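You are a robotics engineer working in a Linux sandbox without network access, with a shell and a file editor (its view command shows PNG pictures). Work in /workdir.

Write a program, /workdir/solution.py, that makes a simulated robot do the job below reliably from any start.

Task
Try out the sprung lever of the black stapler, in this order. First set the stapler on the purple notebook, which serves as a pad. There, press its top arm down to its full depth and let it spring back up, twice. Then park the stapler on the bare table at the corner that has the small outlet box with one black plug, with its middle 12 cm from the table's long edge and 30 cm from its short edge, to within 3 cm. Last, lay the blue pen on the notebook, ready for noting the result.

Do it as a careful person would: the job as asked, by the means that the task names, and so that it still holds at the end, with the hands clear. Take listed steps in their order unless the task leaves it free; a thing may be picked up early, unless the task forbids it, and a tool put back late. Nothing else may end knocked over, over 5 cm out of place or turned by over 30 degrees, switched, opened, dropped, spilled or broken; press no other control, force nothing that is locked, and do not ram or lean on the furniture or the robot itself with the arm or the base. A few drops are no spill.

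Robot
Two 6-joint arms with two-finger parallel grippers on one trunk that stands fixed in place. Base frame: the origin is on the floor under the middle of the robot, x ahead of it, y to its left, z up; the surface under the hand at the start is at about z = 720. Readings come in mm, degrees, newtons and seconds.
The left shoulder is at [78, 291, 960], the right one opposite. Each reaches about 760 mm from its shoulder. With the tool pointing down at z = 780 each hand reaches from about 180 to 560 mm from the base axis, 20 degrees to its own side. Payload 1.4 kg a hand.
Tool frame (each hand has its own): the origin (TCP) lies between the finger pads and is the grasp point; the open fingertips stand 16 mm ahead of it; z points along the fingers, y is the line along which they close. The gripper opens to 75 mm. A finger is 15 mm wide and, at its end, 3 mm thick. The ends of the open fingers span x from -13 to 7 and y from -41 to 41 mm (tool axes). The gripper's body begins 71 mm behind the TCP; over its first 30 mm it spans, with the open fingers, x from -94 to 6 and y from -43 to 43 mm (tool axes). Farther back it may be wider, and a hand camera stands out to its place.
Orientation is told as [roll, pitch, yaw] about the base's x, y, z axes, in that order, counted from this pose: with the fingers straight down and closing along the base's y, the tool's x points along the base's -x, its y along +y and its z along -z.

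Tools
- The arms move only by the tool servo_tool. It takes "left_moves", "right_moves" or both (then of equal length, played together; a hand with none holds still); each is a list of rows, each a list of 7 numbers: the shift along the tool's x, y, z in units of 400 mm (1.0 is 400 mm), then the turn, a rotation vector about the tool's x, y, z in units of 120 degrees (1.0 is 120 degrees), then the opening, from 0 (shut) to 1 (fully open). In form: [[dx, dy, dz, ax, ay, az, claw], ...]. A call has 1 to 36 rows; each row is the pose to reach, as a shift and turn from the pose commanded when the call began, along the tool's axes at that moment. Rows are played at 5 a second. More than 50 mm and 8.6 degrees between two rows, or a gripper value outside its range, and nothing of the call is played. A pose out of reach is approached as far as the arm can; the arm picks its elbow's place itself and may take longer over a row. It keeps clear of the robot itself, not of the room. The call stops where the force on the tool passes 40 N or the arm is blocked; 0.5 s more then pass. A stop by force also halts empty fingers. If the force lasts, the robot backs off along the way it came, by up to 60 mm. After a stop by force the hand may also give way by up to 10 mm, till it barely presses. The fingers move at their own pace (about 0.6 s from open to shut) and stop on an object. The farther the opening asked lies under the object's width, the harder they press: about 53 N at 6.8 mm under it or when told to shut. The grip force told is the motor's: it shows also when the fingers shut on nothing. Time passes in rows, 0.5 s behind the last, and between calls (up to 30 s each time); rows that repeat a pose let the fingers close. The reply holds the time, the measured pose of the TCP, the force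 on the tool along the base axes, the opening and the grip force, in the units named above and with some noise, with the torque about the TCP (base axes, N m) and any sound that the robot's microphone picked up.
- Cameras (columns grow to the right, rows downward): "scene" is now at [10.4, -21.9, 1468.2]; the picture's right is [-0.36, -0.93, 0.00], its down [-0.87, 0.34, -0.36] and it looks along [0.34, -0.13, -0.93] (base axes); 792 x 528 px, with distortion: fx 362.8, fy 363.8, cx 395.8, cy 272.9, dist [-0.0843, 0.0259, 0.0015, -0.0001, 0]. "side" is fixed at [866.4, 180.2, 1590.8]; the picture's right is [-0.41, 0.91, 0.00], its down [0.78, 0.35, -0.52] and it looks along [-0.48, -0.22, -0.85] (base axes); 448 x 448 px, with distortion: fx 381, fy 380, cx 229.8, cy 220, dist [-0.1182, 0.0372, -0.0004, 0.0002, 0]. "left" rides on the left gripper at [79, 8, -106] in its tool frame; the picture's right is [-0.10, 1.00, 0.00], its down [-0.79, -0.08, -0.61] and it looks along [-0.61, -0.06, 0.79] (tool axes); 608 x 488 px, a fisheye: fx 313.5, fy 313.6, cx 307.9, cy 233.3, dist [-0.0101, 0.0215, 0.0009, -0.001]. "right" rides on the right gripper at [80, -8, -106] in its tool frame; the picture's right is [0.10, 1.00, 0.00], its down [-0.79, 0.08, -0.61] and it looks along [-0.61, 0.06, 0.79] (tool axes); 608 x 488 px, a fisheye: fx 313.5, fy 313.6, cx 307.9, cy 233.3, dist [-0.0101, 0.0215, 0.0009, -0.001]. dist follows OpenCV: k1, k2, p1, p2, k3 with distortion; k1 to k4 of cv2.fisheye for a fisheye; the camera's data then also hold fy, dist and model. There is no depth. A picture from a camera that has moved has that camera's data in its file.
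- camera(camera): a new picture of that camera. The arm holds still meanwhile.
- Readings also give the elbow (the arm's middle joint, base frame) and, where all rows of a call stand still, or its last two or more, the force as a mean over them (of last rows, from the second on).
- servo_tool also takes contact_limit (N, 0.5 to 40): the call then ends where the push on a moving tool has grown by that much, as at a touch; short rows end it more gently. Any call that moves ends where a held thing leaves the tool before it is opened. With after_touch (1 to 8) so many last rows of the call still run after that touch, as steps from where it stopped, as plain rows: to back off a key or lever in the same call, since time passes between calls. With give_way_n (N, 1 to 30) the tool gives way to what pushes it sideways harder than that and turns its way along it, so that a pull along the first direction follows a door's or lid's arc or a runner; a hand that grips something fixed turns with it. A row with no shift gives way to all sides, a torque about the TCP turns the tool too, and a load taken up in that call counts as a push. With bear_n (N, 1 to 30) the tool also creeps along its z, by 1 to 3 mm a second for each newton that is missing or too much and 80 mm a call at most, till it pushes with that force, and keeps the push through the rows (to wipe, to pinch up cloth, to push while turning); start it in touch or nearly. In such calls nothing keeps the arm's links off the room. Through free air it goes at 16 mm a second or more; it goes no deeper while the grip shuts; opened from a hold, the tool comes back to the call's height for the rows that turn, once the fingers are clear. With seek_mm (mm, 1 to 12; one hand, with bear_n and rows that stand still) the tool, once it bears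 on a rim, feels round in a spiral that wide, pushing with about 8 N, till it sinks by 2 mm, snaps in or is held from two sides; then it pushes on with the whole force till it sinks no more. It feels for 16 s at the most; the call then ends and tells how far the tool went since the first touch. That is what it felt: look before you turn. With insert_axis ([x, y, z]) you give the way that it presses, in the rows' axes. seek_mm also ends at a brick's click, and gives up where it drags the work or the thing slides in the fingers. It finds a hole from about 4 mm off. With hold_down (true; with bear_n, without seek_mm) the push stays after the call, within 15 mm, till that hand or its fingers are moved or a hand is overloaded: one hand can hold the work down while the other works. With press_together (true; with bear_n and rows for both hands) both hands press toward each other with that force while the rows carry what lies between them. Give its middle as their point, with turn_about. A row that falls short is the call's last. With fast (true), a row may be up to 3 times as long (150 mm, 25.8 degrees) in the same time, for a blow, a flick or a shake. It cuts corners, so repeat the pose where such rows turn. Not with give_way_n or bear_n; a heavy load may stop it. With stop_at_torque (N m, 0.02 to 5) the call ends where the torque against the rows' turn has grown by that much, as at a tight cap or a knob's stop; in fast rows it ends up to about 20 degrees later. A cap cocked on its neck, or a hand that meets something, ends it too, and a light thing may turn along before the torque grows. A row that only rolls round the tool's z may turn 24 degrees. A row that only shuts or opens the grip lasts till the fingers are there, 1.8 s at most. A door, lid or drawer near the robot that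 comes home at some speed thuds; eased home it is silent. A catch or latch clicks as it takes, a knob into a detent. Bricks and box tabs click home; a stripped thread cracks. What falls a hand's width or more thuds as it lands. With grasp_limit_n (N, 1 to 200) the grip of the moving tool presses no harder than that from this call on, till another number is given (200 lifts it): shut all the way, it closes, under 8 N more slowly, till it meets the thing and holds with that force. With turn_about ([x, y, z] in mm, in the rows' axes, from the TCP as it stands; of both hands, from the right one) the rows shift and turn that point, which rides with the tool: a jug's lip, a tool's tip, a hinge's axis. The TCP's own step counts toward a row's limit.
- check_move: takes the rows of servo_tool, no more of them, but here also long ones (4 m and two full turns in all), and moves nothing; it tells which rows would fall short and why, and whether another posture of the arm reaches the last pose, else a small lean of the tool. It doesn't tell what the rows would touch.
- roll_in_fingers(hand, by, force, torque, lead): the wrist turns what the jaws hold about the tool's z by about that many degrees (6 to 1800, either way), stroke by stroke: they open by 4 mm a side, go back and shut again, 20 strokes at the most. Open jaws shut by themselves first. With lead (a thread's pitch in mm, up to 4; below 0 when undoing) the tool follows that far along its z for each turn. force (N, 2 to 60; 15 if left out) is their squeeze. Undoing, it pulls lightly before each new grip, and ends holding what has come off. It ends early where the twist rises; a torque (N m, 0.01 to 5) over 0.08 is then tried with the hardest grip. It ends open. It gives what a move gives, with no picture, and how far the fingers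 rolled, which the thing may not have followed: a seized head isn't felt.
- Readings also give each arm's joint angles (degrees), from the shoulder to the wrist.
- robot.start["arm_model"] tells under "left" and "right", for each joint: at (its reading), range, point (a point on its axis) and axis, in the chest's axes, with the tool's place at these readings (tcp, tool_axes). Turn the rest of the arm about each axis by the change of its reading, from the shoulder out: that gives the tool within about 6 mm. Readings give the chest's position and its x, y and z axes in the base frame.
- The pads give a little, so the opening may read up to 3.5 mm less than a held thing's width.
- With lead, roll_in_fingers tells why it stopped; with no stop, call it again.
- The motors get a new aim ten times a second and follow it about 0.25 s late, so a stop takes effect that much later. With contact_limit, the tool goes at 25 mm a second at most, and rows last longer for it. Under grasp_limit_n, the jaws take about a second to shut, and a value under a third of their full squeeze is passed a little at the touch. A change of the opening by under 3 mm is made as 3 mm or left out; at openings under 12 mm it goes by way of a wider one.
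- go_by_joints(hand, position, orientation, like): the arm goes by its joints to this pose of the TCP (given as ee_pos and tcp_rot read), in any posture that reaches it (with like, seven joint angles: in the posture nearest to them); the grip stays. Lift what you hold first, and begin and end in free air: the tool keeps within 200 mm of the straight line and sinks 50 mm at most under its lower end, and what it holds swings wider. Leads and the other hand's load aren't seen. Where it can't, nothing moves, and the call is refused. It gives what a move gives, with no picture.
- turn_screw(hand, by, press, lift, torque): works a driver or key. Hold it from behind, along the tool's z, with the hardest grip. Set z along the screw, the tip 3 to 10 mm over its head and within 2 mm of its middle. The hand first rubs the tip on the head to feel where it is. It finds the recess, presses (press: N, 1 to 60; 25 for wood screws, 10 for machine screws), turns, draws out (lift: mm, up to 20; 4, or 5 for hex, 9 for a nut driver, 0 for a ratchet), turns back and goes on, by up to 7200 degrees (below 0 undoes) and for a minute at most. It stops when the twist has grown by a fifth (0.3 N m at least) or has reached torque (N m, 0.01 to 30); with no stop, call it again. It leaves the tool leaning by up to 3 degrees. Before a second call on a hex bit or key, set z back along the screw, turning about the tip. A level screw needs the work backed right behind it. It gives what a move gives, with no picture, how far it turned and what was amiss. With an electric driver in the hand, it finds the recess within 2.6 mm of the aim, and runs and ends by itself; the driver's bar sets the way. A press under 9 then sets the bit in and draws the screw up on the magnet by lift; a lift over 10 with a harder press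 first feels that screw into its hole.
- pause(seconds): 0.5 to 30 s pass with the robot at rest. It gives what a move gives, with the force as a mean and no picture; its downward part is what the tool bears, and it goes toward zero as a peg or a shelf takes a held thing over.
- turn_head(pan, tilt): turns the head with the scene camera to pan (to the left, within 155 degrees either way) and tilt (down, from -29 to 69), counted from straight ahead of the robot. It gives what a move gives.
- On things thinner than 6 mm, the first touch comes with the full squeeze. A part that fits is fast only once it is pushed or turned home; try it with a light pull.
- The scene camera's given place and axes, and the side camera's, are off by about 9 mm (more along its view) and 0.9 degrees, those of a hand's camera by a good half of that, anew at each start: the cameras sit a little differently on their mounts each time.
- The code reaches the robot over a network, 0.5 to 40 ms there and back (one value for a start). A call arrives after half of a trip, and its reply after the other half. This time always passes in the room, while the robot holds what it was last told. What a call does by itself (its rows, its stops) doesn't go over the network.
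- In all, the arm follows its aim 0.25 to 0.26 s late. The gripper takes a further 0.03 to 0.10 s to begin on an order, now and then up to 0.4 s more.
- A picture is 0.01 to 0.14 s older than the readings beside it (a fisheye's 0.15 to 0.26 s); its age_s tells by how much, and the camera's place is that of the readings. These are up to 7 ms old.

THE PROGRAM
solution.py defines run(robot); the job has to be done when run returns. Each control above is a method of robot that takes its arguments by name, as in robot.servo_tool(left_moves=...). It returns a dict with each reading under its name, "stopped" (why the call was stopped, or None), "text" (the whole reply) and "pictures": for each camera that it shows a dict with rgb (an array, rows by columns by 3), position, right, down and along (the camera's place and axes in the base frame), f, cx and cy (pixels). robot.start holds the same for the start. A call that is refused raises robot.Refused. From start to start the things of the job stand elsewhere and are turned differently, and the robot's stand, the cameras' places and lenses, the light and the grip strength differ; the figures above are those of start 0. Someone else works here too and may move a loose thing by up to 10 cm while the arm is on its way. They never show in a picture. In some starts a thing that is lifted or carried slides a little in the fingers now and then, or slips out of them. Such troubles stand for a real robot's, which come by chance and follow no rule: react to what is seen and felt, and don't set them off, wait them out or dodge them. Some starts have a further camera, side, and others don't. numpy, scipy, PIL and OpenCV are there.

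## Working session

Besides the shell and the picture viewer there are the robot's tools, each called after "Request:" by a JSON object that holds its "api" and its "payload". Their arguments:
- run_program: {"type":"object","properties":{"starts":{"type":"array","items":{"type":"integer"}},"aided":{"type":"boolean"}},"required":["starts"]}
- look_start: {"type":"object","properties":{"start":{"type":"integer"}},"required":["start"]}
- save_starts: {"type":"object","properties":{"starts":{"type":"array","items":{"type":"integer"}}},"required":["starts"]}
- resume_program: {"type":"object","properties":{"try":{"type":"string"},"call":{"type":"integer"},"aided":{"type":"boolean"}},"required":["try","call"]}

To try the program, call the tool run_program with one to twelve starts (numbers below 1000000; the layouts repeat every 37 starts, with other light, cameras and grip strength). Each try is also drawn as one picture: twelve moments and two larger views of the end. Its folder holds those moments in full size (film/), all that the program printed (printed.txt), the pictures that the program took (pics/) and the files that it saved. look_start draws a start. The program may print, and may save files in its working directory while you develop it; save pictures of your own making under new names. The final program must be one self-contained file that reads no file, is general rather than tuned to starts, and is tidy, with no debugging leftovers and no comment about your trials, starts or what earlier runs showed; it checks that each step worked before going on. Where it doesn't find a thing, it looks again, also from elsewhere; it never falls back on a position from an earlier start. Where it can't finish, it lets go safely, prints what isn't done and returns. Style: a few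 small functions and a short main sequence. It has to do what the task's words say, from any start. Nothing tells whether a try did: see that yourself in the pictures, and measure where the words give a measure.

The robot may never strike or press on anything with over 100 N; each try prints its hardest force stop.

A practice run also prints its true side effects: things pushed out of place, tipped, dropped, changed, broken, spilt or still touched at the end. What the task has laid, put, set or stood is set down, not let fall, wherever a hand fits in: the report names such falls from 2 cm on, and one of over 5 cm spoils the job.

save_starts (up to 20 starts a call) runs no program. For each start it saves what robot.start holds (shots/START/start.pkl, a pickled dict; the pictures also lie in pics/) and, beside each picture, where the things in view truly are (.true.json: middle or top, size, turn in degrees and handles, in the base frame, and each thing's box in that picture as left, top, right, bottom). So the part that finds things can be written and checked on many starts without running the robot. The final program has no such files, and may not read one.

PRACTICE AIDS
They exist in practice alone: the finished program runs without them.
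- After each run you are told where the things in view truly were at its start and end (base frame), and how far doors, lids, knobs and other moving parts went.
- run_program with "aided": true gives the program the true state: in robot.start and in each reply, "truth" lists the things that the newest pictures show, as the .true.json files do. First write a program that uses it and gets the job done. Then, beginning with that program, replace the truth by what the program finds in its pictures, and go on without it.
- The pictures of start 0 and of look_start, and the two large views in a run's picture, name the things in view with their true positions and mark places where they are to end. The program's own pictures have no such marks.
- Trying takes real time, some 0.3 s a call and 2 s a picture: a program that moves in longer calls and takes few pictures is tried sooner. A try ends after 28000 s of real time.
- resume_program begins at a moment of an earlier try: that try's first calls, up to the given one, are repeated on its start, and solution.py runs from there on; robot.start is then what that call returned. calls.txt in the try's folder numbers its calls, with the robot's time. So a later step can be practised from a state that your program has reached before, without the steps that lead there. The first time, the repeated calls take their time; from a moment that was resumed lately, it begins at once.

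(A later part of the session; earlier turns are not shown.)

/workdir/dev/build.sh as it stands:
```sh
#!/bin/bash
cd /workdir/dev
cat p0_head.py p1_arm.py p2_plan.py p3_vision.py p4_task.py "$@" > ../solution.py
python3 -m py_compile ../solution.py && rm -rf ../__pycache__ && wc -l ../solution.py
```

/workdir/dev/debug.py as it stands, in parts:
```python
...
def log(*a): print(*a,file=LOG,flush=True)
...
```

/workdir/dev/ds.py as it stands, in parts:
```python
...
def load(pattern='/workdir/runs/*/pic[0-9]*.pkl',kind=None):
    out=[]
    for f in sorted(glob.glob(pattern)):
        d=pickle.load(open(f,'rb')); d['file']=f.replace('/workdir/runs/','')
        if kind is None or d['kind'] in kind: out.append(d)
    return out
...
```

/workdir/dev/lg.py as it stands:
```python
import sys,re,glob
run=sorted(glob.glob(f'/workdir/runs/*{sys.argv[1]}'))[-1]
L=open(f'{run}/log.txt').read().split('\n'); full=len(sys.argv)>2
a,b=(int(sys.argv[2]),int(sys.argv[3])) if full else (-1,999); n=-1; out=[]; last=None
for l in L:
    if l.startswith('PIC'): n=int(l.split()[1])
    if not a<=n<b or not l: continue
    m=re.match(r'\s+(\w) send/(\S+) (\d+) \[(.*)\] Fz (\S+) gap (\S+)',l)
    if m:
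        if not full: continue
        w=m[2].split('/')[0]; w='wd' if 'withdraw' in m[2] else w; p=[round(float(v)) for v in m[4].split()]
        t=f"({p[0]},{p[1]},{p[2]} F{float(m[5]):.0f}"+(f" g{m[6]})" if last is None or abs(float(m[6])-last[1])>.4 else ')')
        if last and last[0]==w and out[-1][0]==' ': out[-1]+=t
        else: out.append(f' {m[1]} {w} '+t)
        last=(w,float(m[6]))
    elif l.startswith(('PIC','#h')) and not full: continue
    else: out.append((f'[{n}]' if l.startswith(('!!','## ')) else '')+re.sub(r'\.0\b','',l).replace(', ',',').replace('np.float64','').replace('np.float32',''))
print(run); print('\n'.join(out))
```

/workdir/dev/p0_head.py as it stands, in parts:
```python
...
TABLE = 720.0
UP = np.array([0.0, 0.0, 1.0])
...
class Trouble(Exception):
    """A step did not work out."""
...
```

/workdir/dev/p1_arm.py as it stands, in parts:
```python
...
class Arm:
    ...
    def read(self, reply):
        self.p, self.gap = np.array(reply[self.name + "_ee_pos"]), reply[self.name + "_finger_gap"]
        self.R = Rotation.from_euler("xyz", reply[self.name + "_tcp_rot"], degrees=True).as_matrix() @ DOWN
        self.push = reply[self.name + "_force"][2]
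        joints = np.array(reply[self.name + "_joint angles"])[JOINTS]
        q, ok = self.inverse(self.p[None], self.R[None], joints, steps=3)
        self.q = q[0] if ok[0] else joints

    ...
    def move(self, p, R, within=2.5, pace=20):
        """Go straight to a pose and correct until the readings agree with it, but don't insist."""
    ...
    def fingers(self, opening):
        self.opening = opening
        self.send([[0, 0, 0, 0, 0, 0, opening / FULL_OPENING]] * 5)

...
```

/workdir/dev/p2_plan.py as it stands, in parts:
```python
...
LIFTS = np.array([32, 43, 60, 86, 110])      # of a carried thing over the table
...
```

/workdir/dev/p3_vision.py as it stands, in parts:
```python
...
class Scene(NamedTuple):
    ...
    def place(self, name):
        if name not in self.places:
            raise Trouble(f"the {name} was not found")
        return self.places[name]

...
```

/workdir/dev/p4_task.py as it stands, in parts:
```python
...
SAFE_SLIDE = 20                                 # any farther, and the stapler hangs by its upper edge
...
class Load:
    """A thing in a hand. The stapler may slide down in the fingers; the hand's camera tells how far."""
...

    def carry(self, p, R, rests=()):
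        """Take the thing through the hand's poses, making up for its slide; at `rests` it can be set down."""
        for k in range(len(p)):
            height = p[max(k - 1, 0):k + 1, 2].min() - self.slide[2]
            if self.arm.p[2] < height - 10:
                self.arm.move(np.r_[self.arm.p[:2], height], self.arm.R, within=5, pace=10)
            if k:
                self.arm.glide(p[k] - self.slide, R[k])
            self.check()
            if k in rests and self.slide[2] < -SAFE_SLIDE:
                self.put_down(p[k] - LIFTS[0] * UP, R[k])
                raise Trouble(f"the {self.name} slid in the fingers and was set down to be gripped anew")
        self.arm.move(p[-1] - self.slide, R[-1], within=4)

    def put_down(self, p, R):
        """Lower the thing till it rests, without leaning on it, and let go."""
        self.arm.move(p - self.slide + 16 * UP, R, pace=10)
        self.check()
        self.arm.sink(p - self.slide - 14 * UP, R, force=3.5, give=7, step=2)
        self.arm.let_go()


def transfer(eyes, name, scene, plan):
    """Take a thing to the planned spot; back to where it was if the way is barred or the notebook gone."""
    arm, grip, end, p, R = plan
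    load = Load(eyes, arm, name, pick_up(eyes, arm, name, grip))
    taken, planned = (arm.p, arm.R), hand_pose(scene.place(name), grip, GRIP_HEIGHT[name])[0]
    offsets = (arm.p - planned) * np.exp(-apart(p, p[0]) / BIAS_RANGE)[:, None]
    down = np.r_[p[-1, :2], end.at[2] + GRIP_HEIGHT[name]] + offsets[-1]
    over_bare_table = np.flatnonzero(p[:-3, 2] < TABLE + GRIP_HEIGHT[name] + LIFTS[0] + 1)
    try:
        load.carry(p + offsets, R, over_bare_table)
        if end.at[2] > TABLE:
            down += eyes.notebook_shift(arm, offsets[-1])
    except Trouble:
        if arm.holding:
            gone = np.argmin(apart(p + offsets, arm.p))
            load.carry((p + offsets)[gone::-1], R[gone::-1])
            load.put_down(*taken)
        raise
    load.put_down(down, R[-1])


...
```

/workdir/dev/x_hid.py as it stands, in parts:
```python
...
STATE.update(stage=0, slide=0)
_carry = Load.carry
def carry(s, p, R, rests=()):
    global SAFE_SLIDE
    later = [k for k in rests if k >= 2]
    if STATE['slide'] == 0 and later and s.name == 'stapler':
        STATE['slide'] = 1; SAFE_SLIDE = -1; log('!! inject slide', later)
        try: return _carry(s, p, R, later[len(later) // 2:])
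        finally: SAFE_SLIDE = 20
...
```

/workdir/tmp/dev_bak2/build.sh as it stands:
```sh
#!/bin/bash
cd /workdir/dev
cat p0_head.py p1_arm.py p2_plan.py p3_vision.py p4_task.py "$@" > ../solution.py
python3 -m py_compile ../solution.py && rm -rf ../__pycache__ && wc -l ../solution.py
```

View /workdir/runs/033_start65/film.png

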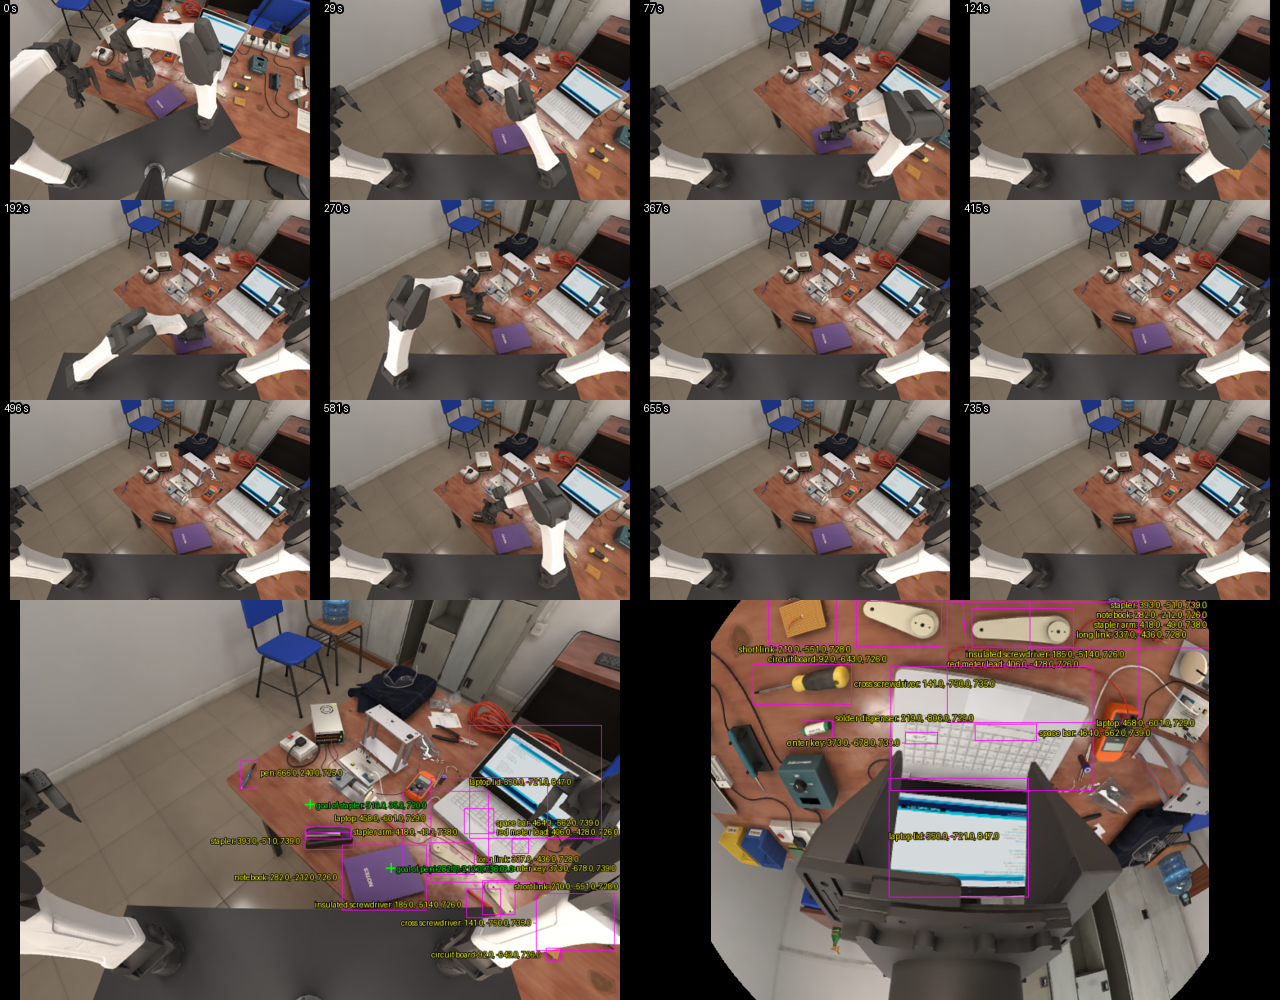

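```bash
cd /workdir/runs/033_start65; python3 - <<'E'
from PIL import Image,ImageDraw
ns=['167_left','172_left','175_left','180_scene','184_right','205_left']
W,H=500,400
im=Image.new('RGB',(3*W,2*H))
for k,n in enumerate(ns):
    p=Image.open(f'pics/{n}.png').convert('RGB')
    if 'scene' in n: p=p.crop((330,230,580,430))
    p=p.resize((W,H),Image.LANCZOS); ImageDraw.Draw(p).text((4,4),n,fill='yellow'); im.paste(p,(k%3*W,k//3*H))
im.save('/workdir/tmp/slip65.png')
E
sed -n 140,158p calls.txt | tr '\n' ';'; cd ..; grep -l "slipped" */printed.txt | tr '\n' ' '; echo; grep -h "slipped" */printed.txt | sort | uniq -c
```

```text
140 189.5 s camera;141 191.6 s servo_tool;142 191.6 s camera;143 193.9 s servo_tool;144 195.4 s servo_tool;145 195.4 s camera;146 197.1 s servo_tool;147 197.1 s camera;148 199.1 s servo_tool;149 200.4 s servo_tool;150 200.4 s camera;151 202.3 s servo_tool;152 203.6 s servo_tool;153 209.2 s servo_tool;154 209.2 s camera;155 220.4 s servo_tool;156 222.0 s servo_tool;157 222.0 s camera;158 224.5 s servo_tool;018_start5/printed.txt 022_start60/printed.txt 026_start81/printed.txt 032_start35/printed.txt 033_start64/printed.txt 033_start65/printed.txt 
      1 Trouble with the step 'lay pen on notebook': it slipped out of the fingers
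      1 Trouble with the step 'lay the pen on the notebook': it slipped out of the fingers
      1 Trouble with the step 'park stapler': it slipped out of the fingers
      1 Trouble with the step 'park the stapler': it slipped out of the fingers
      2 Trouble with the step 'set stapler on notebook': it slipped out of the fingers
```

View /workdir/tmp/slip65.png

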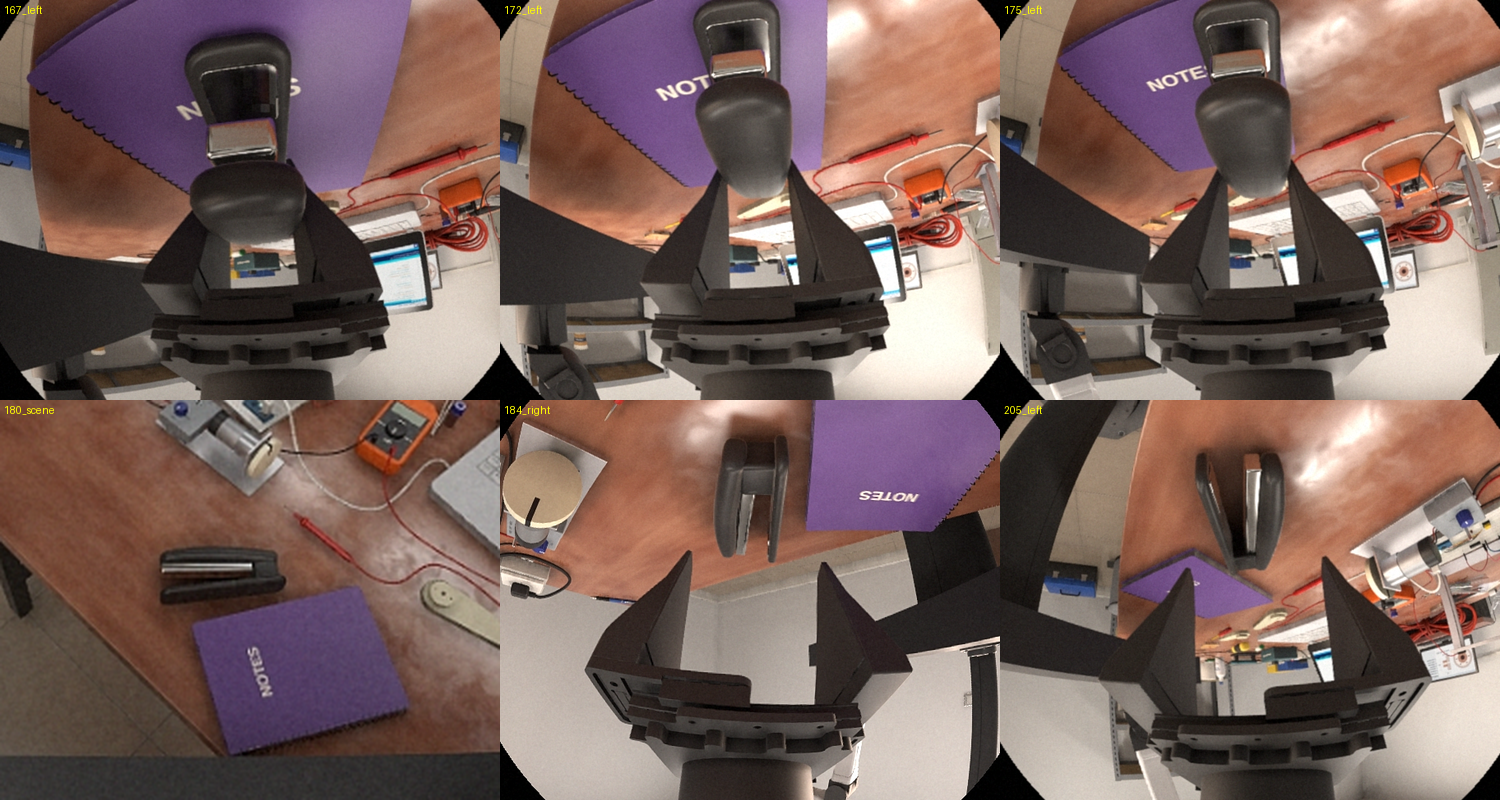

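```bash
cd /workdir/runs; python3 - <<'E'
import glob,re
n=0
for f in sorted(glob.glob('0[1-3]*/log.txt')):
    T=open(f).read()
    if '#h fit' not in T and '# slide' not in T: continue
    # split in carries
    out=[]
    for part in T.split('## STEP')[1:]:
        L=part.split('\n'); s=[]
        for i,l in enumerate(L):
            if l.startswith('#h fit'):
                nx=L[i+1] if i+1<len(L) else ''
                s.append(int(float(nx.split('[')[1].split(']')[0].split()[2])) if nx.startswith('# slide') else 0)
            if 'slipped' in l: s.append('SLIP')
        if s: n+=1
        if any(x=='SLIP' or x<-9 for x in s): out.append((L[0].split()[0][:4],s))
    for o in out: print(f.split('/')[0],o[0],' '.join(map(str,o[1])))
print(n,'carries')
E
```

```text
017_start1 park 0 0 -30 -30 -30 -29 -30 -30 -30 -30 -30 -29 -29 -29
018_start41 set 0 -11 -17 -17 -16 -17 -17 -17 -16 -16 -15 -15 -15
018_start5 park 0 -20 SLIP
018_start5 park 0 -19 -19 -18 -19
019_start18 set 0 0 0 0 0 0 0 0 0 0 -31 -31
019_start19 set 0 -22 -21 -22 -24 -25 -23 -25 -25 -24 -23 -22 -24 -24 -21
022_start60 lay SLIP
025_start37 set 0 0 0 0 0 -40 -41 -41 -40 -41 -39 -38 -39 -39 -40
025_start51 park 0 -7 -8 -8 -7 -7 -8 -9 -10 -10 -10 -9
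026_start78 set_ 0 0 0 -12 -11 -12 -11 -12 -11 -9 -10 -11 -10
026_start79 set_ 0 0 -15 -16 -18 -18 -19 -21 -21 -23 -24 -27 -27 -32
026_start81 set_ 0 0 -30 -30 -30 -31 -31 -35 -35 -35 -36 -40 -39 SLIP
026_start81 park 0 -29 -29 -29 -28 -28 -28 -28 -28 -30 -31 -31 -30 -30
026_start82 set_ 0 -29 -31 -30 -31 -31 -31 -29 -29 -30 -30 -30 -30
027_start79 park 0 -17 -17 -16 -14 -14 -13 -13 -13 -12 -13 -13 -12 -12
029_start112 park 0 -33 -32 -32 -32 -33 -33 -34 -34 -33 -33
030_start119 park 0 0 -22 -22 -23 -22 -22 -22 -22 -22 -22 -22
030_start124 set_ 0 0 0 0 0 0 0 0 0 0 -7 -9 -10 -10
030_start128 set_ 0 -24 -24
031_start113 set_ 0 -32 -31
031_start113 set_ 0 -8 -14 -14 -17 -17 -18 -18 -18 -18 -18 -19 -19
031_start135 park 0 -25 -25 -26 -25 -26 -26 -27 -26 -26 -25 -25
239 carries
```

```bash
cd /workdir/runs; python3 - <<'E'
from PIL import Image,ImageDraw
import glob,os
W,H=300,241
rows=[]
ns=sorted(os.path.basename(f)[:-4] for f in glob.glob('032_start35/pics/*.png'))
print(ns[8:22])
a=[('032_start35',n) for n in ns[11:19]]
b=[('033_start65',n) for n in ('164_left','167_left','170_left','172_left')]
im=Image.new('RGB',(4*W,3*H))
for k,(r,n) in enumerate(a+b):
    p=Image.open(f'{r}/pics/{n}.png').convert('RGB').resize((W,H),Image.LANCZOS); ImageDraw.Draw(p).text((4,4),r[4:]+' '+n,fill='yellow'); im.paste(p,(k%4*W,k//4*H))
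im.save('/workdir/tmp/slip35.png')
E
```

```text
['011_scene', '015_left', '017_left', '029_left', '032_left', '035_left', '038_left', '040_left', '042_left', '045_left', '047_left', '052_scene', '056_left', '058_left']
```

View /workdir/tmp/slip35.png

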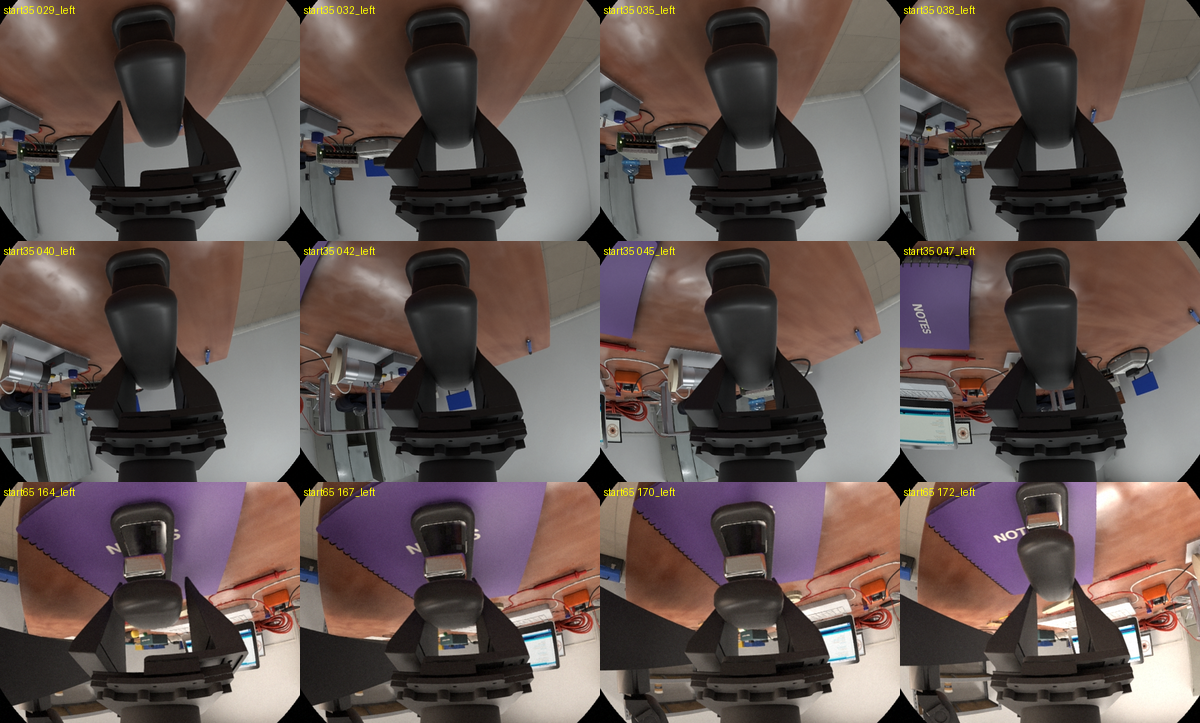

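```bash
cd /workdir/dev; cat ed.py; python3 - <<'E'
f='p4_task.py'; s=open(f).read()
def rep(a,b):
    global s
    assert s.count(a)==1,a; s=s.replace(a,b)
rep('''    def carry(self, p, R, rests=()):
        """Take the thing through the hand's poses, making up for its slide; at `rests` it can be set down."""
''','''    def carry(self, p, R, rests=(), near_start=()):
        """Take the thing through the hand's poses, making up for its slide.

        If it has slid far, it is set down at the next of the `rests`; in the poses `near_start` it goes no farther.
        """
''')
rep('''            if k in rests and self.slide[2] < -SAFE_SLIDE:
                self.put_down(p[k] - LIFTS[0] * UP, R[k])
                raise Trouble(f"the {self.name} slid in the fingers and was set down to be gripped anew")
''','''            if self.slide[2] < -SAFE_SLIDE and k in (*rests, *near_start):
                if k in rests:
                    self.put_down(p[k] - LIFTS[0] * UP, R[k])
                raise Trouble(f"the {self.name} slid in the fingers and is set down to be gripped anew")
''')
rep('''    """Take a thing to the planned spot; back to where it was if the way is barred or the notebook gone."""
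''','''    """Take a thing to the planned spot; back to where it was if it slides, is barred or the notebook is gone."""
''')
rep('''    try:
        load.carry(p + offsets, R, over_bare_table)
''','''    near_start = range(min(over_bare_table, default=len(p)) // 2)
    try:
        load.carry(p + offsets, R, over_bare_table, near_start)
''')
open(f,'w').write(s)
E
./build.sh debug.py; awk 'length>120' p*.py | grep -v old | wc -l; awk 'length>120' p4_task.py | wc -l
```

```text
def sub(path, a, b, new):
    s=open(path).read(); i=s.index(a); j=s.index(b,i) if b else len(s)
    open(path,'w').write(s[:i]+new+s[j:])
def rep(path, a, b):
    s=open(path).read(); assert s.count(a)==1,(a,s.count(a)); open(path,'w').write(s.replace(a,b))
1200 ../solution.py
5
0
```

Request:
{"api": "run_program", "payload": {"starts": [65,112,135,5]}}

```text
start 65: the program ran to its end; ended at 373 s after 275 calls; force stops 0; side effects: none; picture: runs/034_start65/film.png
truly, at the start (base frame, mm): stapler middle [568.0, 21.0, 736.0], turned -135.0 degrees; notebook middle [281.0, -212.0, 726.0], turned 13.0 degrees; stapler arm middle [567.0, 20.0, 761.0], turned to -0.0 degrees (shut 0.0, open 9.0); table front edge top [131.0, -357.0, 720.0], turned -135.0 degrees; pen middle [666.0, 240.0, 725.0], turned -16.0 degrees; test probe middle [456.0, -257.0, 726.0], turned -135.0 degrees; printed wheel middle [545.0, -194.0, 760.0], turned to 0.0 degrees (shut 0.0, open 360.0); motor test rig middle [595.0, -143.0, 751.0], turned -135.0 degrees; speed knob middle [630.0, -90.0, 752.0], turned to 0.0 degrees (shut 0.0, open 270.0); USB cable middle [554.0, -312.0, 735.0]; USB plug middle [637.0, -209.0, 752.0], turned -141.0 degrees; long link middle [337.0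, -436.0, 728.0], turned -127.0 degrees; black meter lead middle [657.0, -176.0, 732.0]; red meter lead middle [406.0, -428.0, 726.0]; meter dial middle [597.0, -379.0, 755.0], turned to 0.0 degrees (shut 0.0, open 270.0); power supply cord middle [744.0, 39.0, 735.0]
truly, at the end (base frame, mm): stapler middle [514.0, 41.0, 736.0], turned -81.0 degrees; notebook middle [282.0, -212.0, 726.0], turned 13.0 degrees; stapler arm middle [514.0, 39.0, 761.0], turned to -0.0 degrees (shut 0.0, open 9.0); table front edge top [131.0, -357.0, 720.0], turned -135.0 degrees; pen middle [273.0, -212.0, 738.0], turned -58.0 degrees; short link middle [210.0, -551.0, 728.0], turned -155.0 degrees; insulated screwdriver middle [185.0, -514.0, 726.0], turned 135.0 degrees; long link middle [337.0, -436.0, 728.0], turned -127.0 degrees; red meter lead middle [406.0, -428.0, 726.0]; space bar middle [464.0, -562.0, 739.0], slid to -0.0 (shut 0.0, open 2.0); enter key middle [373.0, -678.0, 739.0], slid to -0.0 (shut 0.0, open 2.0); laptop middle [458.0, -601.0, 729.0], turned -142.0 degrees; laptop lid middle [550.0, -721.0, 847.0], turned to 112.1 degrees (shut 0.0, open 130.0); circuit board middle [92.0, -643.0, 726.0], turned -130.0 degrees; cross screwdriver middle [141.0, -750.0, 735.0], turned -131.0 degrees; solder dispenser middle [219.0, -806.0, 729.0], turned 145.0 degrees
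truly, parts that move: stapler arm turns from 0 (shut) to 9 (open) degrees: -0 at the start, -0 to 9 on the way, -0 at the end; printed wheel turns from 0 (shut) to 360 (open) degrees: 0 at the start, 0 to 0 on the way, 0 at the end; speed knob turns from 0 (shut) to 270 (open) degrees: 0 at the start, 0 to 0 on the way, 0 at the end; meter dial turns from 0 (shut) to 270 (open) degrees: 0 at the start, 0 to 0 on the way, 0 at the end; space bar slides from 0 (shut) to 2 (open) mm: -0 at the start, -0 to -0 on the way, -0 at the end; enter key slides from 0 (shut) to 2 (open) mm: -0 at the start, -0 to -0 on the way, -0 at the end; laptop lid turns from 0 (shut) to 130 (open) degrees: 112.1 at the start, 112.1 to 112.1 on the way, 112.1 at the end; laptop power key slides from 0 (shut) to 2 (open) mm: -0 at the start, -0 to -0 on the way, -0 at the end
Trouble with the step 'lay pen on notebook': the pen has moved
Done.

start 112: the program ran to its end; ended at 334 s after 247 calls; force stops 0; side effects: none; picture: runs/034_start112/film.png
truly, at the start (base frame, mm): stapler middle [473.0, 22.0, 736.0], turned -135.0 degrees; notebook middle [289.0, -191.0, 726.0], turned 135.0 degrees; stapler arm middle [472.0, 21.0, 761.0], turned to -0.0 degrees (shut 0.0, open 9.0); table front edge top [166.0, -392.0, 720.0], turned -135.0 degrees; pen middle [686.0, 204.0, 725.0], turned 24.0 degrees; test probe middle [491.0, -293.0, 726.0], turned -135.0 degrees; printed wheel middle [580.0, -229.0, 760.0], turned to 0.0 degrees (shut 0.0, open 360.0); motor test rig middle [631.0, -178.0, 751.0], turned -135.0 degrees; speed knob middle [665.0, -125.0, 752.0], turned to 0.0 degrees (shut 0.0, open 270.0); direction switch middle [682.0, -151.0, 756.0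], turned to -0.0 degrees (shut -25.0, open 25.0); USB cable middle [590.0, -347.0, 735.0]; long link middle [373.0, -472.0, 728.0], turned -127.0 degrees; USB plug middle [672.0, -244.0, 752.0], turned -141.0 degrees; red meter lead middle [442.0, -463.0, 726.0]; black meter lead middle [693.0, -212.0, 732.0]
truly, at the end (base frame, mm): stapler middle [546.0, 1.0, 736.0], turned -58.0 degrees; notebook middle [291.0, -193.0, 726.0], turned 135.0 degrees; stapler arm middle [546.0, -1.0, 761.0], turned to -0.0 degrees (shut 0.0, open 9.0); table front edge top [166.0, -392.0, 720.0], turned -135.0 degrees; pen middle [298.0, -180.0, 739.0], turned -108.0 degrees; insulated screwdriver middle [220.0, -549.0, 726.0], turned 135.0 degrees; short link middle [246.0, -587.0, 728.0], turned -155.0 degrees; long link middle [373.0, -472.0, 728.0], turned -127.0 degrees; red meter lead middle [442.0, -463.0, 726.0]; enter key middle [409.0, -713.0, 739.0], slid to -0.0 (shut 0.0, open 2.0); circuit board middle [127.0, -679.0, 726.0], turned -130.0 degrees; space bar middle [500.0, -598.0, 739.0], slid to -0.0 (shut 0.0, open 2.0); laptop middle [493.0, -636.0, 729.0], turned -142.0 degrees; cross screwdriver middle [177.0, -785.0, 735.0], turned -131.0 degrees; laptop lid middle [585.0, -756.0, 847.0], turned to 112.1 degrees (shut 0.0, open 130.0); solder dispenser middle [255.0, -841.0, 729.0], turned 145.0 degrees
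truly, parts that move: stapler arm turns from 0 (shut) to 9 (open) degrees: -0 at the start, -0 to 9 on the way, -0 at the end; printed wheel turns from 0 (shut) to 360 (open) degrees: 0 at the start, 0 to 0 on the way, 0 at the end; speed knob turns from 0 (shut) to 270 (open) degrees: 0 at the start, 0 to 0 on the way, 0 at the end; direction switch turns from -25 (shut) to 25 (open) degrees: -0 at the start, -0 to -0 on the way, -0 at the end; enter key slides from 0 (shut) to 2 (open) mm: -0 at the start, -0 to -0 on the way, -0 at the end; space bar slides from 0 (shut) to 2 (open) mm: -0 at the start, -0 to -0 on the way, -0 at the end; laptop lid turns from 0 (shut) to 130 (open) degrees: 112.1 at the start, 112.1 to 112.1 on the way, 112.1 at the end; meter dial turns from 0 (shut) to 270 (open) degrees: 0 at the start, 0 to 0 on the way, 0 at the end
Done.

start 135: the program ran to its end; ended at 336 s after 251 calls; force stops 0; side effects: none; picture: runs/034_start135/film.png
truly, at the start (base frame, mm): stapler middle [617.0, 43.0, 736.0], turned -135.0 degrees; notebook middle [314.0, -133.0, 726.0], turned 1.0 degrees; stapler arm middle [616.0, 42.0, 761.0], turned to -0.0 degrees (shut 0.0, open 9.0); table front edge top [131.0, -357.0, 720.0], turned -135.0 degrees; pen middle [650.0, 199.0, 725.0], turned 22.0 degrees; test probe middle [456.0, -257.0, 726.0], turned -135.0 degrees; printed wheel middle [545.0, -194.0, 760.0], turned to 0.0 degrees (shut 0.0, open 360.0); motor test rig middle [595.0, -143.0, 751.0], turned -135.0 degrees; USB cable middle [554.0, -312.0, 735.0]; long link middle [337.0, -436.0, 728.0], turned -127.0 degrees; speed knob middle [630.0, -90.0, 752.0], turned to 0.0 degrees (shut 0.0, open 270.0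); red meter lead middle [406.0, -428.0, 726.0]; USB plug middle [637.0, -209.0, 752.0], turned -141.0 degrees; black meter lead middle [658.0, -176.0, 732.0]
truly, at the end (base frame, mm): stapler middle [509.0, 38.0, 736.0], turned -72.0 degrees; notebook middle [314.0, -133.0, 726.0], turned 1.0 degrees; stapler arm middle [509.0, 36.0, 761.0], turned to -0.0 degrees (shut 0.0, open 9.0); table front edge top [131.0, -357.0, 720.0], turned -135.0 degrees; pen middle [331.0, -120.0, 738.0], turned -60.0 degrees; short link middle [211.0, -551.0, 728.0], turned -155.0 degrees; insulated screwdriver middle [185.0, -514.0, 726.0], turned 135.0 degrees; long link middle [337.0, -436.0, 728.0], turned -127.0 degrees; enter key middle [373.0, -678.0, 739.0], slid to -0.0 (shut 0.0, open 2.0); space bar middle [465.0, -562.0, 739.0], slid to -0.0 (shut 0.0, open 2.0); red meter lead middle [406.0, -428.0, 726.0]; laptop middle [458.0, -601.0, 729.0], turned -142.0 degrees; circuit board middle [92.0, -643.0, 726.0], turned -130.0 degrees; laptop lid middle [550.0, -720.0, 847.0], turned to 112.1 degrees (shut 0.0, open 130.0); cross screwdriver middle [142.0, -750.0, 735.0], turned -131.0 degrees; solder dispenser middle [219.0, -806.0, 729.0], turned 145.0 degrees
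truly, parts that move: stapler arm turns from 0 (shut) to 9 (open) degrees: -0 at the start, -0 to 9 on the way, -0 at the end; printed wheel turns from 0 (shut) to 360 (open) degrees: 0 at the start, 0 to 0 on the way, 0 at the end; speed knob turns from 0 (shut) to 270 (open) degrees: 0 at the start, 0 to 0 on the way, 0 at the end; enter key slides from 0 (shut) to 2 (open) mm: -0 at the start, -0 to -0 on the way, -0 at the end; space bar slides from 0 (shut) to 2 (open) mm: -0 at the start, -0 to -0 on the way, -0 at the end; laptop lid turns from 0 (shut) to 130 (open) degrees: 112.1 at the start, 112.1 to 112.1 on the way, 112.1 at the end; direction switch turns from -25 (shut) to 25 (open) degrees: -0 at the start, -0 to -0 on the way, -0 at the end; test button slides from 0 (shut) to 2 (open) mm: -0 at the start, -0 to -0 on the way, -0 at the end
Done.

start 5: the program ran to its end; ended at 377 s after 284 calls; force stops 0; side effects: none; picture: runs/034_start5/film.png
truly, at the start (base frame, mm): stapler middle [499.0, -53.0, 736.0], turned -135.0 degrees; notebook middle [260.0, -278.0, 726.0], turned -47.0 degrees; stapler arm middle [498.0, -54.0, 761.0], turned to -0.0 degrees (shut 0.0, open 9.0); table front edge top [95.0, -392.0, 720.0], turned -135.0 degrees; pen middle [569.0, 196.0, 725.0], turned -80.0 degrees; test probe middle [420.0, -293.0, 726.0], turned -135.0 degrees; printed wheel middle [509.0, -229.0, 760.0], turned to 0.0 degrees (shut 0.0, open 360.0); motor test rig middle [560.0, -178.0, 751.0], turned -135.0 degrees; USB cable middle [519.0, -347.0, 735.0]; USB plug middle [601.0, -244.0, 752.0], turned -141.0 degrees; speed knob middle [595.0, -125.0, 752.0], turned to 0.0 degrees (shut 0.0, open 270.0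); long link middle [302.0, -472.0, 728.0], turned -127.0 degrees; red meter lead middle [371.0, -463.0, 726.0]; black meter lead middle [622.0, -212.0, 732.0]; meter dial middle [562.0, -414.0, 755.0], turned to 0.0 degrees (shut 0.0, open 270.0); wire connector middle [672.0, -361.0, 881.0], turned -147.0 degrees
truly, at the end (base frame, mm): stapler middle [481.0, -2.0, 736.0], turned -91.0 degrees; notebook middle [260.0, -278.0, 726.0], turned -47.0 degrees; stapler arm middle [481.0, -4.0, 761.0], turned to -0.0 degrees (shut 0.0, open 9.0); table front edge top [95.0, -392.0, 720.0], turned -135.0 degrees; pen middle [256.0, -266.0, 739.0], turned -83.0 degrees; long link middle [302.0, -472.0, 728.0], turned -127.0 degrees; red meter lead middle [371.0, -463.0, 726.0]; insulated screwdriver middle [149.0, -549.0, 726.0], turned 135.0 degrees; short link middle [175.0, -587.0, 728.0], turned -155.0 degrees; space bar middle [429.0, -598.0, 739.0], slid to -0.0 (shut 0.0, open 2.0); laptop middle [423.0, -636.0, 729.0], turned -142.0 degrees; enter key middle [338.0, -713.0, 739.0], slid to -0.0 (shut 0.0, open 2.0); laptop lid middle [514.0, -756.0, 847.0], turned to 112.1 degrees (shut 0.0, open 130.0); test probe middle [420.0, -293.0, 726.0], turned -135.0 degrees; meter dial middle [562.0, -414.0, 755.0], turned to 0.0 degrees (shut 0.0, open 270.0); circuit board middle [57.0, -679.0, 726.0], turned -130.0 degrees
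truly, parts that move: stapler arm turns from 0 (shut) to 9 (open) degrees: -0 at the start, -0 to 9 on the way, -0 at the end; printed wheel turns from 0 (shut) to 360 (open) degrees: 0 at the start, 0 to 0 on the way, 0 at the end; speed knob turns from 0 (shut) to 270 (open) degrees: 0 at the start, 0 to 0 on the way, 0 at the end; meter dial turns from 0 (shut) to 270 (open) degrees: 0 at the start, 0 to 0 on the way, 0 at the end; space bar slides from 0 (shut) to 2 (open) mm: -0 at the start, -0 to -0 on the way, -0 at the end; enter key slides from 0 (shut) to 2 (open) mm: -0 at the start, -0 to -0 on the way, -0 at the end; laptop lid turns from 0 (shut) to 130 (open) degrees: 112.1 at the start, 112.1 to 112.1 on the way, 112.1 at the end; test button slides from 0 (shut) to 2 (open) mm: -0 at the start, -0 to -0 on the way, -0 at the end
Trouble with the step 'set stapler on notebook': it slipped out of the fingers
Done.
```

```bash
cd /workdir/dev; awk 'length>120{print FILENAME}' p0_head.py p1_arm.py p2_plan.py p3_vision.py p4_task.py | wc -l; cat x_slide.py; grep -n -B14 -A12 "slipped" ../runs/034_start5/log.txt | cut -c1-170 | grep -v "^.*PIC" | head -50; grep -c "# slide" ../runs/034*/log.txt; grep -n "camera" ../runs/034_start65/calls.txt | sed -n 27,34p | tr '\n' ';'; python3 lg.py 034_start65 | grep -n STEP
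```

```text
0

def run(robot):
    robot.start.setdefault("arm_model", None)
    arm = Arm(robot, "right"); eyes = Eyes(robot, [arm]); arm.opening = 62
    def snap(tag):
        eyes.view("right"); s = KNOWN["stapler"]
        R = arm.R; c = np.array(s["centre"], float)
        log("#", tag, arm.p, "gap", arm.gap, "centre-tcp (along,across,up)", in_frame(Place(arm.p, s["yaw"] + 180), c), "yaw", s["yaw"], "tilt", s["tilt"], s["foot_top_z"], KNOWN["stapler arm"]["now"])
    snap("open"); arm.fingers(0); arm.holding = True; snap("shut")
    p0, R = arm.p.copy(), arm.R
    arm.move(p0 + 35 * UP, R, within=5, pace=10); snap("lift")
    try:
        for k in (1, 2, 3, 2, 1, 0, 1, 2, 3, 2, 1, 0, 1, 2, 3, 2, 1, 0):
            arm.glide(p0 + 35 * UP + k * np.array([-42, -22, 0]), R); snap(f"leg{k}")
    except Trouble as t:
        log("# trouble", t); snap("after")
29-  r send/sink/shut_on_stapler/pick_up/transfer 3 [507.5 -46.4 765.4] Fz 1.3 gap 59.0
30-  r send/sink/shut_on_stapler/pick_up/transfer 3 [508.4 -45.3 757.9] Fz 0.6 gap 59.0
31-  r send/sink/shut_on_stapler/pick_up/transfer 3 [509.1 -44.5 750.4] Fz 1.9 gap 59.0
33-# fit stapler (504,-49,721 y-139)->(496,-55,721 y-139) s22880 c0.55 [-5.9  5.4  0.5]
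34-  r send/fingers/shut_on_stapler/pick_up/transfer 5 [508.6 -44.4 750. ] Fz 0.5 gap 33.5
36-#h fit stapler (504,-49,721 y-139)->(499,-59,721 y-139) s20037 c0.48 [-5.9  3.2 -1.5]
37-  r send/move/carry/transfer/move_thing 7 [502.1 -48.2 770.7] Fz -3.6 gap 33.5
38-  r send/move/carry/transfer/move_thing 4 [508.  -45.  783.9] Fz -3.9 gap 35.3
40-#h fit stapler (503,-50,755 y-138)->(509,-50,755 y-137) s16405 c0.56 [ -3.    3.9 -18. ]
41-# slide [ 11.3  10.2 -14.6]
42-  r send/move/carry/transfer/move_thing 4 [506.1 -45.1 794.9] Fz -6.0 gap 35.3
43:!! send it slipped out of the fingers
44-  r send/carry/transfer/move_thing/set_stapler_on_notebook 5 [483.4 -72.5 807.9] Fz 0.0 gap 0.0
45-  r send/withdraw/survey/run/<module> 5 [482.4 -72.3 845.2] Fz -1.7 gap 0.0
46-  r send/swing/withdraw/survey/run 20 [ 282.6 -529.3 1001.3] Fz 1.9 gap 74.6
48-# survey notebook(261,-278,720 y43)[0.75] stapler(492,-68,720 y45)[0.74, 0.32] pen(572,198,720 y-81)[0.49, 0.24] park [481.9  -1.2] bias [0. 0.] [ 1.9 -2.5] perr 67
49-## STEP set_stapler_on_notebook presses 0
50-# plan stapler ('right', [0, 18, 0, -5, 0], '(261,-278,733 y72)', 43)
51-  r send/swing/reach/pick_up/transfer 18 [ 462.6 -101.1  881. ] Fz 1.3 gap 74.6
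52-  r send/move/reach/pick_up/transfer 6 [ 454.9 -115.2  821.6] Fz 0.0 gap 74.6
54-# fit stapler (494,-70,720 y45)->(497,-71,720 y43) s8193 c0.90 [-1.3  0.5 -4.7]
55-# fit stapler (494,-70,720 y-135)->(493,-76,720 y-136) s7796 c0.89 [-4.7  2.4 -4.4]
../runs/034_start112/log.txt:0
../runs/034_start135/log.txt:0
../runs/034_start5/log.txt:1
../runs/034_start65/log.txt:14
85:85 111.3 s camera;103:103 133.1 s camera;124:124 158.4 s camera;127:127 165.6 s camera;130:130 179.2 s camera;132:132 181.5 s camera;145:145 195.8 s camera;147:147 197.8 s camera;4:[4]## STEP set_stapler_on_notebook presses 0
26:[24]## STEP press_stapler_twice presses 0
34:[29]## STEP park_stapler presses 2
41:[47]## STEP lay_pen_on_notebook presses 2
49:[52]## STEP lay_pen_on_notebook presses 2
57:[57]## STEP None presses 2
```

```bash
cd /workdir/runs; grep -E "^#h fit|^# slide|STEP|gap" 034_start65/log.txt | awk '/STEP/{print $3} /# slide/{print "   ",$0}' | head -24 | tr '\n' ' '; echo; python3 - <<'E'
import glob,re
# finger gap along each carry that had a slide or slip
for f in sorted(glob.glob('0[23]*/log.txt')):
    T=open(f).read()
    for part in T.split('## STEP')[1:]:
        L=part.split('\n')
        if '# slide' not in part and 'slipped' not in part: continue
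        if 'lay' in L[0]: continue
        s=[];gap=None
        for i,l in enumerate(L):
            m=re.search(r'gap (\S+)',l)
            if m: gap=m[1]
            if l.startswith('#h fit'):
                nx=L[i+1]; z=int(float(nx.split('[')[1].split(']')[0].split()[2])) if nx.startswith('# slide') else 0
                s.append(f'{z}/{gap}')
            if 'slipped' in l: s.append('SLIP')
        if any(x=='SLIP' or int(x.split('/')[0])<-9 for x in s): print(f.split('/')[0],' '.join(s[:7]),'..',s[-1])
E
```

```text
set_stapler_on_notebook     # slide [  1.4   1.3 -16. ]     # slide [  1.5   1.9 -17. ]     # slide [  1.5   1.8 -16.8]     # slide [  1.2   1.9 -16.8]     # slide [  1.    1.9 -16.4]     # slide [  1.    2.1 -16.4]     # slide [  1.    2.9 -17.8]     # slide [  0.3   3.7 -19.1]     # slide [  0.3   3.4 -18.8]     # slide [ -0.1   3.1 -18.1]     # slide [ -0.7   3.4 -18.4]     # slide [ -0.3   2.9 -18. ]     # slide [ -0.4   2.7 -17.9]     # slide [ -1.    3.  -18.6] press_stapler_twice park_stapler lay_pen_on_notebook lay_pen_on_notebook None 
025_start37 0/33.9 0/33.9 0/33.9 0/33.9 0/33.9 -40/35.1 -41/35.1 .. -40/35.1
025_start51 0/36.0 -7/33.7 -8/33.7 -8/33.7 -7/33.7 -7/33.7 -8/33.7 .. -9/33.7
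026_start78 0/35.3 0/35.3 0/35.3 -12/35.3 -11/35.3 -12/35.3 -11/35.3 .. -10/35.3
026_start79 0/33.8 0/33.8 -15/35.0 -16/35.0 -18/34.7 -18/34.7 -19/34.7 .. -32/34.7
026_start81 0/33.8 0/33.8 -30/35.0 -30/35.0 -30/35.0 -31/35.0 -31/35.0 .. SLIP
026_start81 0/34.2 -29/35.0 -29/35.0 -29/35.0 -28/35.0 -28/35.0 -28/35.0 .. -30/34.8
026_start82 0/33.8 -29/35.3 -31/35.3 -30/35.3 -31/35.3 -31/35.3 -31/35.3 .. -30/35.3
027_start79 0/34.7 -17/35.0 -17/35.0 -16/35.0 -14/35.0 -14/35.0 -13/35.0 .. -12/35.0
029_start112 0/34.2 -33/34.9 -32/34.9 -32/34.9 -32/34.9 -33/34.9 -33/34.9 .. -33/34.9
030_start119 0/33.3 0/33.3 -22/35.0 -22/35.0 -23/35.0 -22/35.0 -22/35.0 .. -22/35.0
030_start124 0/34.2 0/34.2 0/34.2 0/34.2 0/34.2 0/34.2 0/34.2 .. -10/34.2
030_start128 0/34.9 -24/35.2 -24/35.2 .. -24/35.2
031_start113 0/34.9 -32/34.9 -31/34.9 .. -31/34.9
031_start113 0/35.5 -8/35.5 -14/35.5 -14/35.5 -17/35.5 -17/35.5 -18/35.5 .. -19/35.5
031_start135 0/36.0 -25/35.4 -25/35.4 -26/35.4 -25/35.4 -26/35.4 -26/35.4 .. -25/35.4
034_start5 0/33.5 -14/35.3 SLIP .. SLIP
034_start65 0/33.8 -16/35.5 -17/35.5 -16/35.5 -16/35.5 -16/35.5 -16/35.5 .. -18/35.5
```

```bash
cd /workdir/dev; cat > x_slid.py <<'E'


# ---- practice only: make the stapler really hang low in the fingers on its first way off the notebook
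_init, _check = Load.__init__, Load.check
def init(s, eyes, arm, name, place):
    s.blind = 0
    _init(s, eyes, arm, name, place)
    if name == "stapler" and place.at[2] > TABLE + 6 and not STATE.get("slid"):
        STATE["slid"] = 1; log("# INJECT slide")
        arm.fingers(50); arm.move(arm.p + 25 * UP, arm.R, pace=10); arm.fingers(0)
        arm.p = arm.p - 25 * UP; s.blind = 2
def check(s):
    if s.blind: s.blind -= 1
    else: _check(s)
Load.__init__, Load.check = init, check
E
python3 - <<'E'
s=open('/workdir/dev/x_slid.py').read()
# keep the readings honest: only the grip's reference height is the old one
s=s.replace("        arm.p = arm.p - 25 * UP; s.blind = 2\n","        s.blind = 2; STATE['drop'] = 25\n")
s+='''_carry = Load.carry
def carry(s, p, R, *a):
    d = STATE.pop("drop", 0)
    if d: p -= d * UP; log("# path lowered by", d)
    return _carry(s, p, R, *a)
Load.carry = carry
'''
open('/workdir/dev/x_slid.py','w').write(s)
E
sed -n '/^def transfer/,/^def move_thing/p' p4_task.py
```

```text
def transfer(eyes, name, scene, plan):
    """Take a thing to the planned spot; back to where it was if it slides, is barred or the notebook is gone."""
    arm, grip, end, p, R = plan
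    load = Load(eyes, arm, name, pick_up(eyes, arm, name, grip))
    taken, planned = (arm.p, arm.R), hand_pose(scene.place(name), grip, GRIP_HEIGHT[name])[0]
    offsets = (arm.p - planned) * np.exp(-apart(p, p[0]) / BIAS_RANGE)[:, None]
    down = np.r_[p[-1, :2], end.at[2] + GRIP_HEIGHT[name]] + offsets[-1]
    over_bare_table = np.flatnonzero(p[:-3, 2] < TABLE + GRIP_HEIGHT[name] + LIFTS[0] + 1)
    near_start = range(min(over_bare_table, default=len(p)) // 2)
    try:
        load.carry(p + offsets, R, over_bare_table, near_start)
        if end.at[2] > TABLE:
            down += eyes.notebook_shift(arm, offsets[-1])
    except Trouble:
        if arm.holding:
            gone = np.argmin(apart(p + offsets, arm.p))
            load.carry((p + offsets)[gone::-1], R[gone::-1])
            load.put_down(*taken)
        raise
    load.put_down(down, R[-1])


def move_thing(eyes, name, scene, spots):
```

```bash
cd /workdir/dev; cat > x_slid.py <<'E'


# ---- practice only: make the stapler really hang low in the fingers on its first way off the notebook
_carry, _check = Load.carry, Load.check
def carry(s, p, R, *a):
    if a and s.name == "stapler" and STATE.get("carries", 0) == 1:
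        log("# INJECT slide", a)
        s.arm.fingers(50); s.arm.move(s.arm.p + 25 * UP, s.arm.R, pace=10); s.arm.fingers(0)
        s.arm.move(s.arm.p + 15 * UP, s.arm.R, pace=10); STATE["blind"] = 1
    STATE["carries"] = STATE.get("carries", 0) + bool(a)
    return _carry(s, p, R, *a)
def check(s):
    if not STATE.pop("blind", 0): _check(s)
Load.carry, Load.check = carry, check
E
./build.sh debug.py x_slid.py
```

```text
1214 ../solution.py
```

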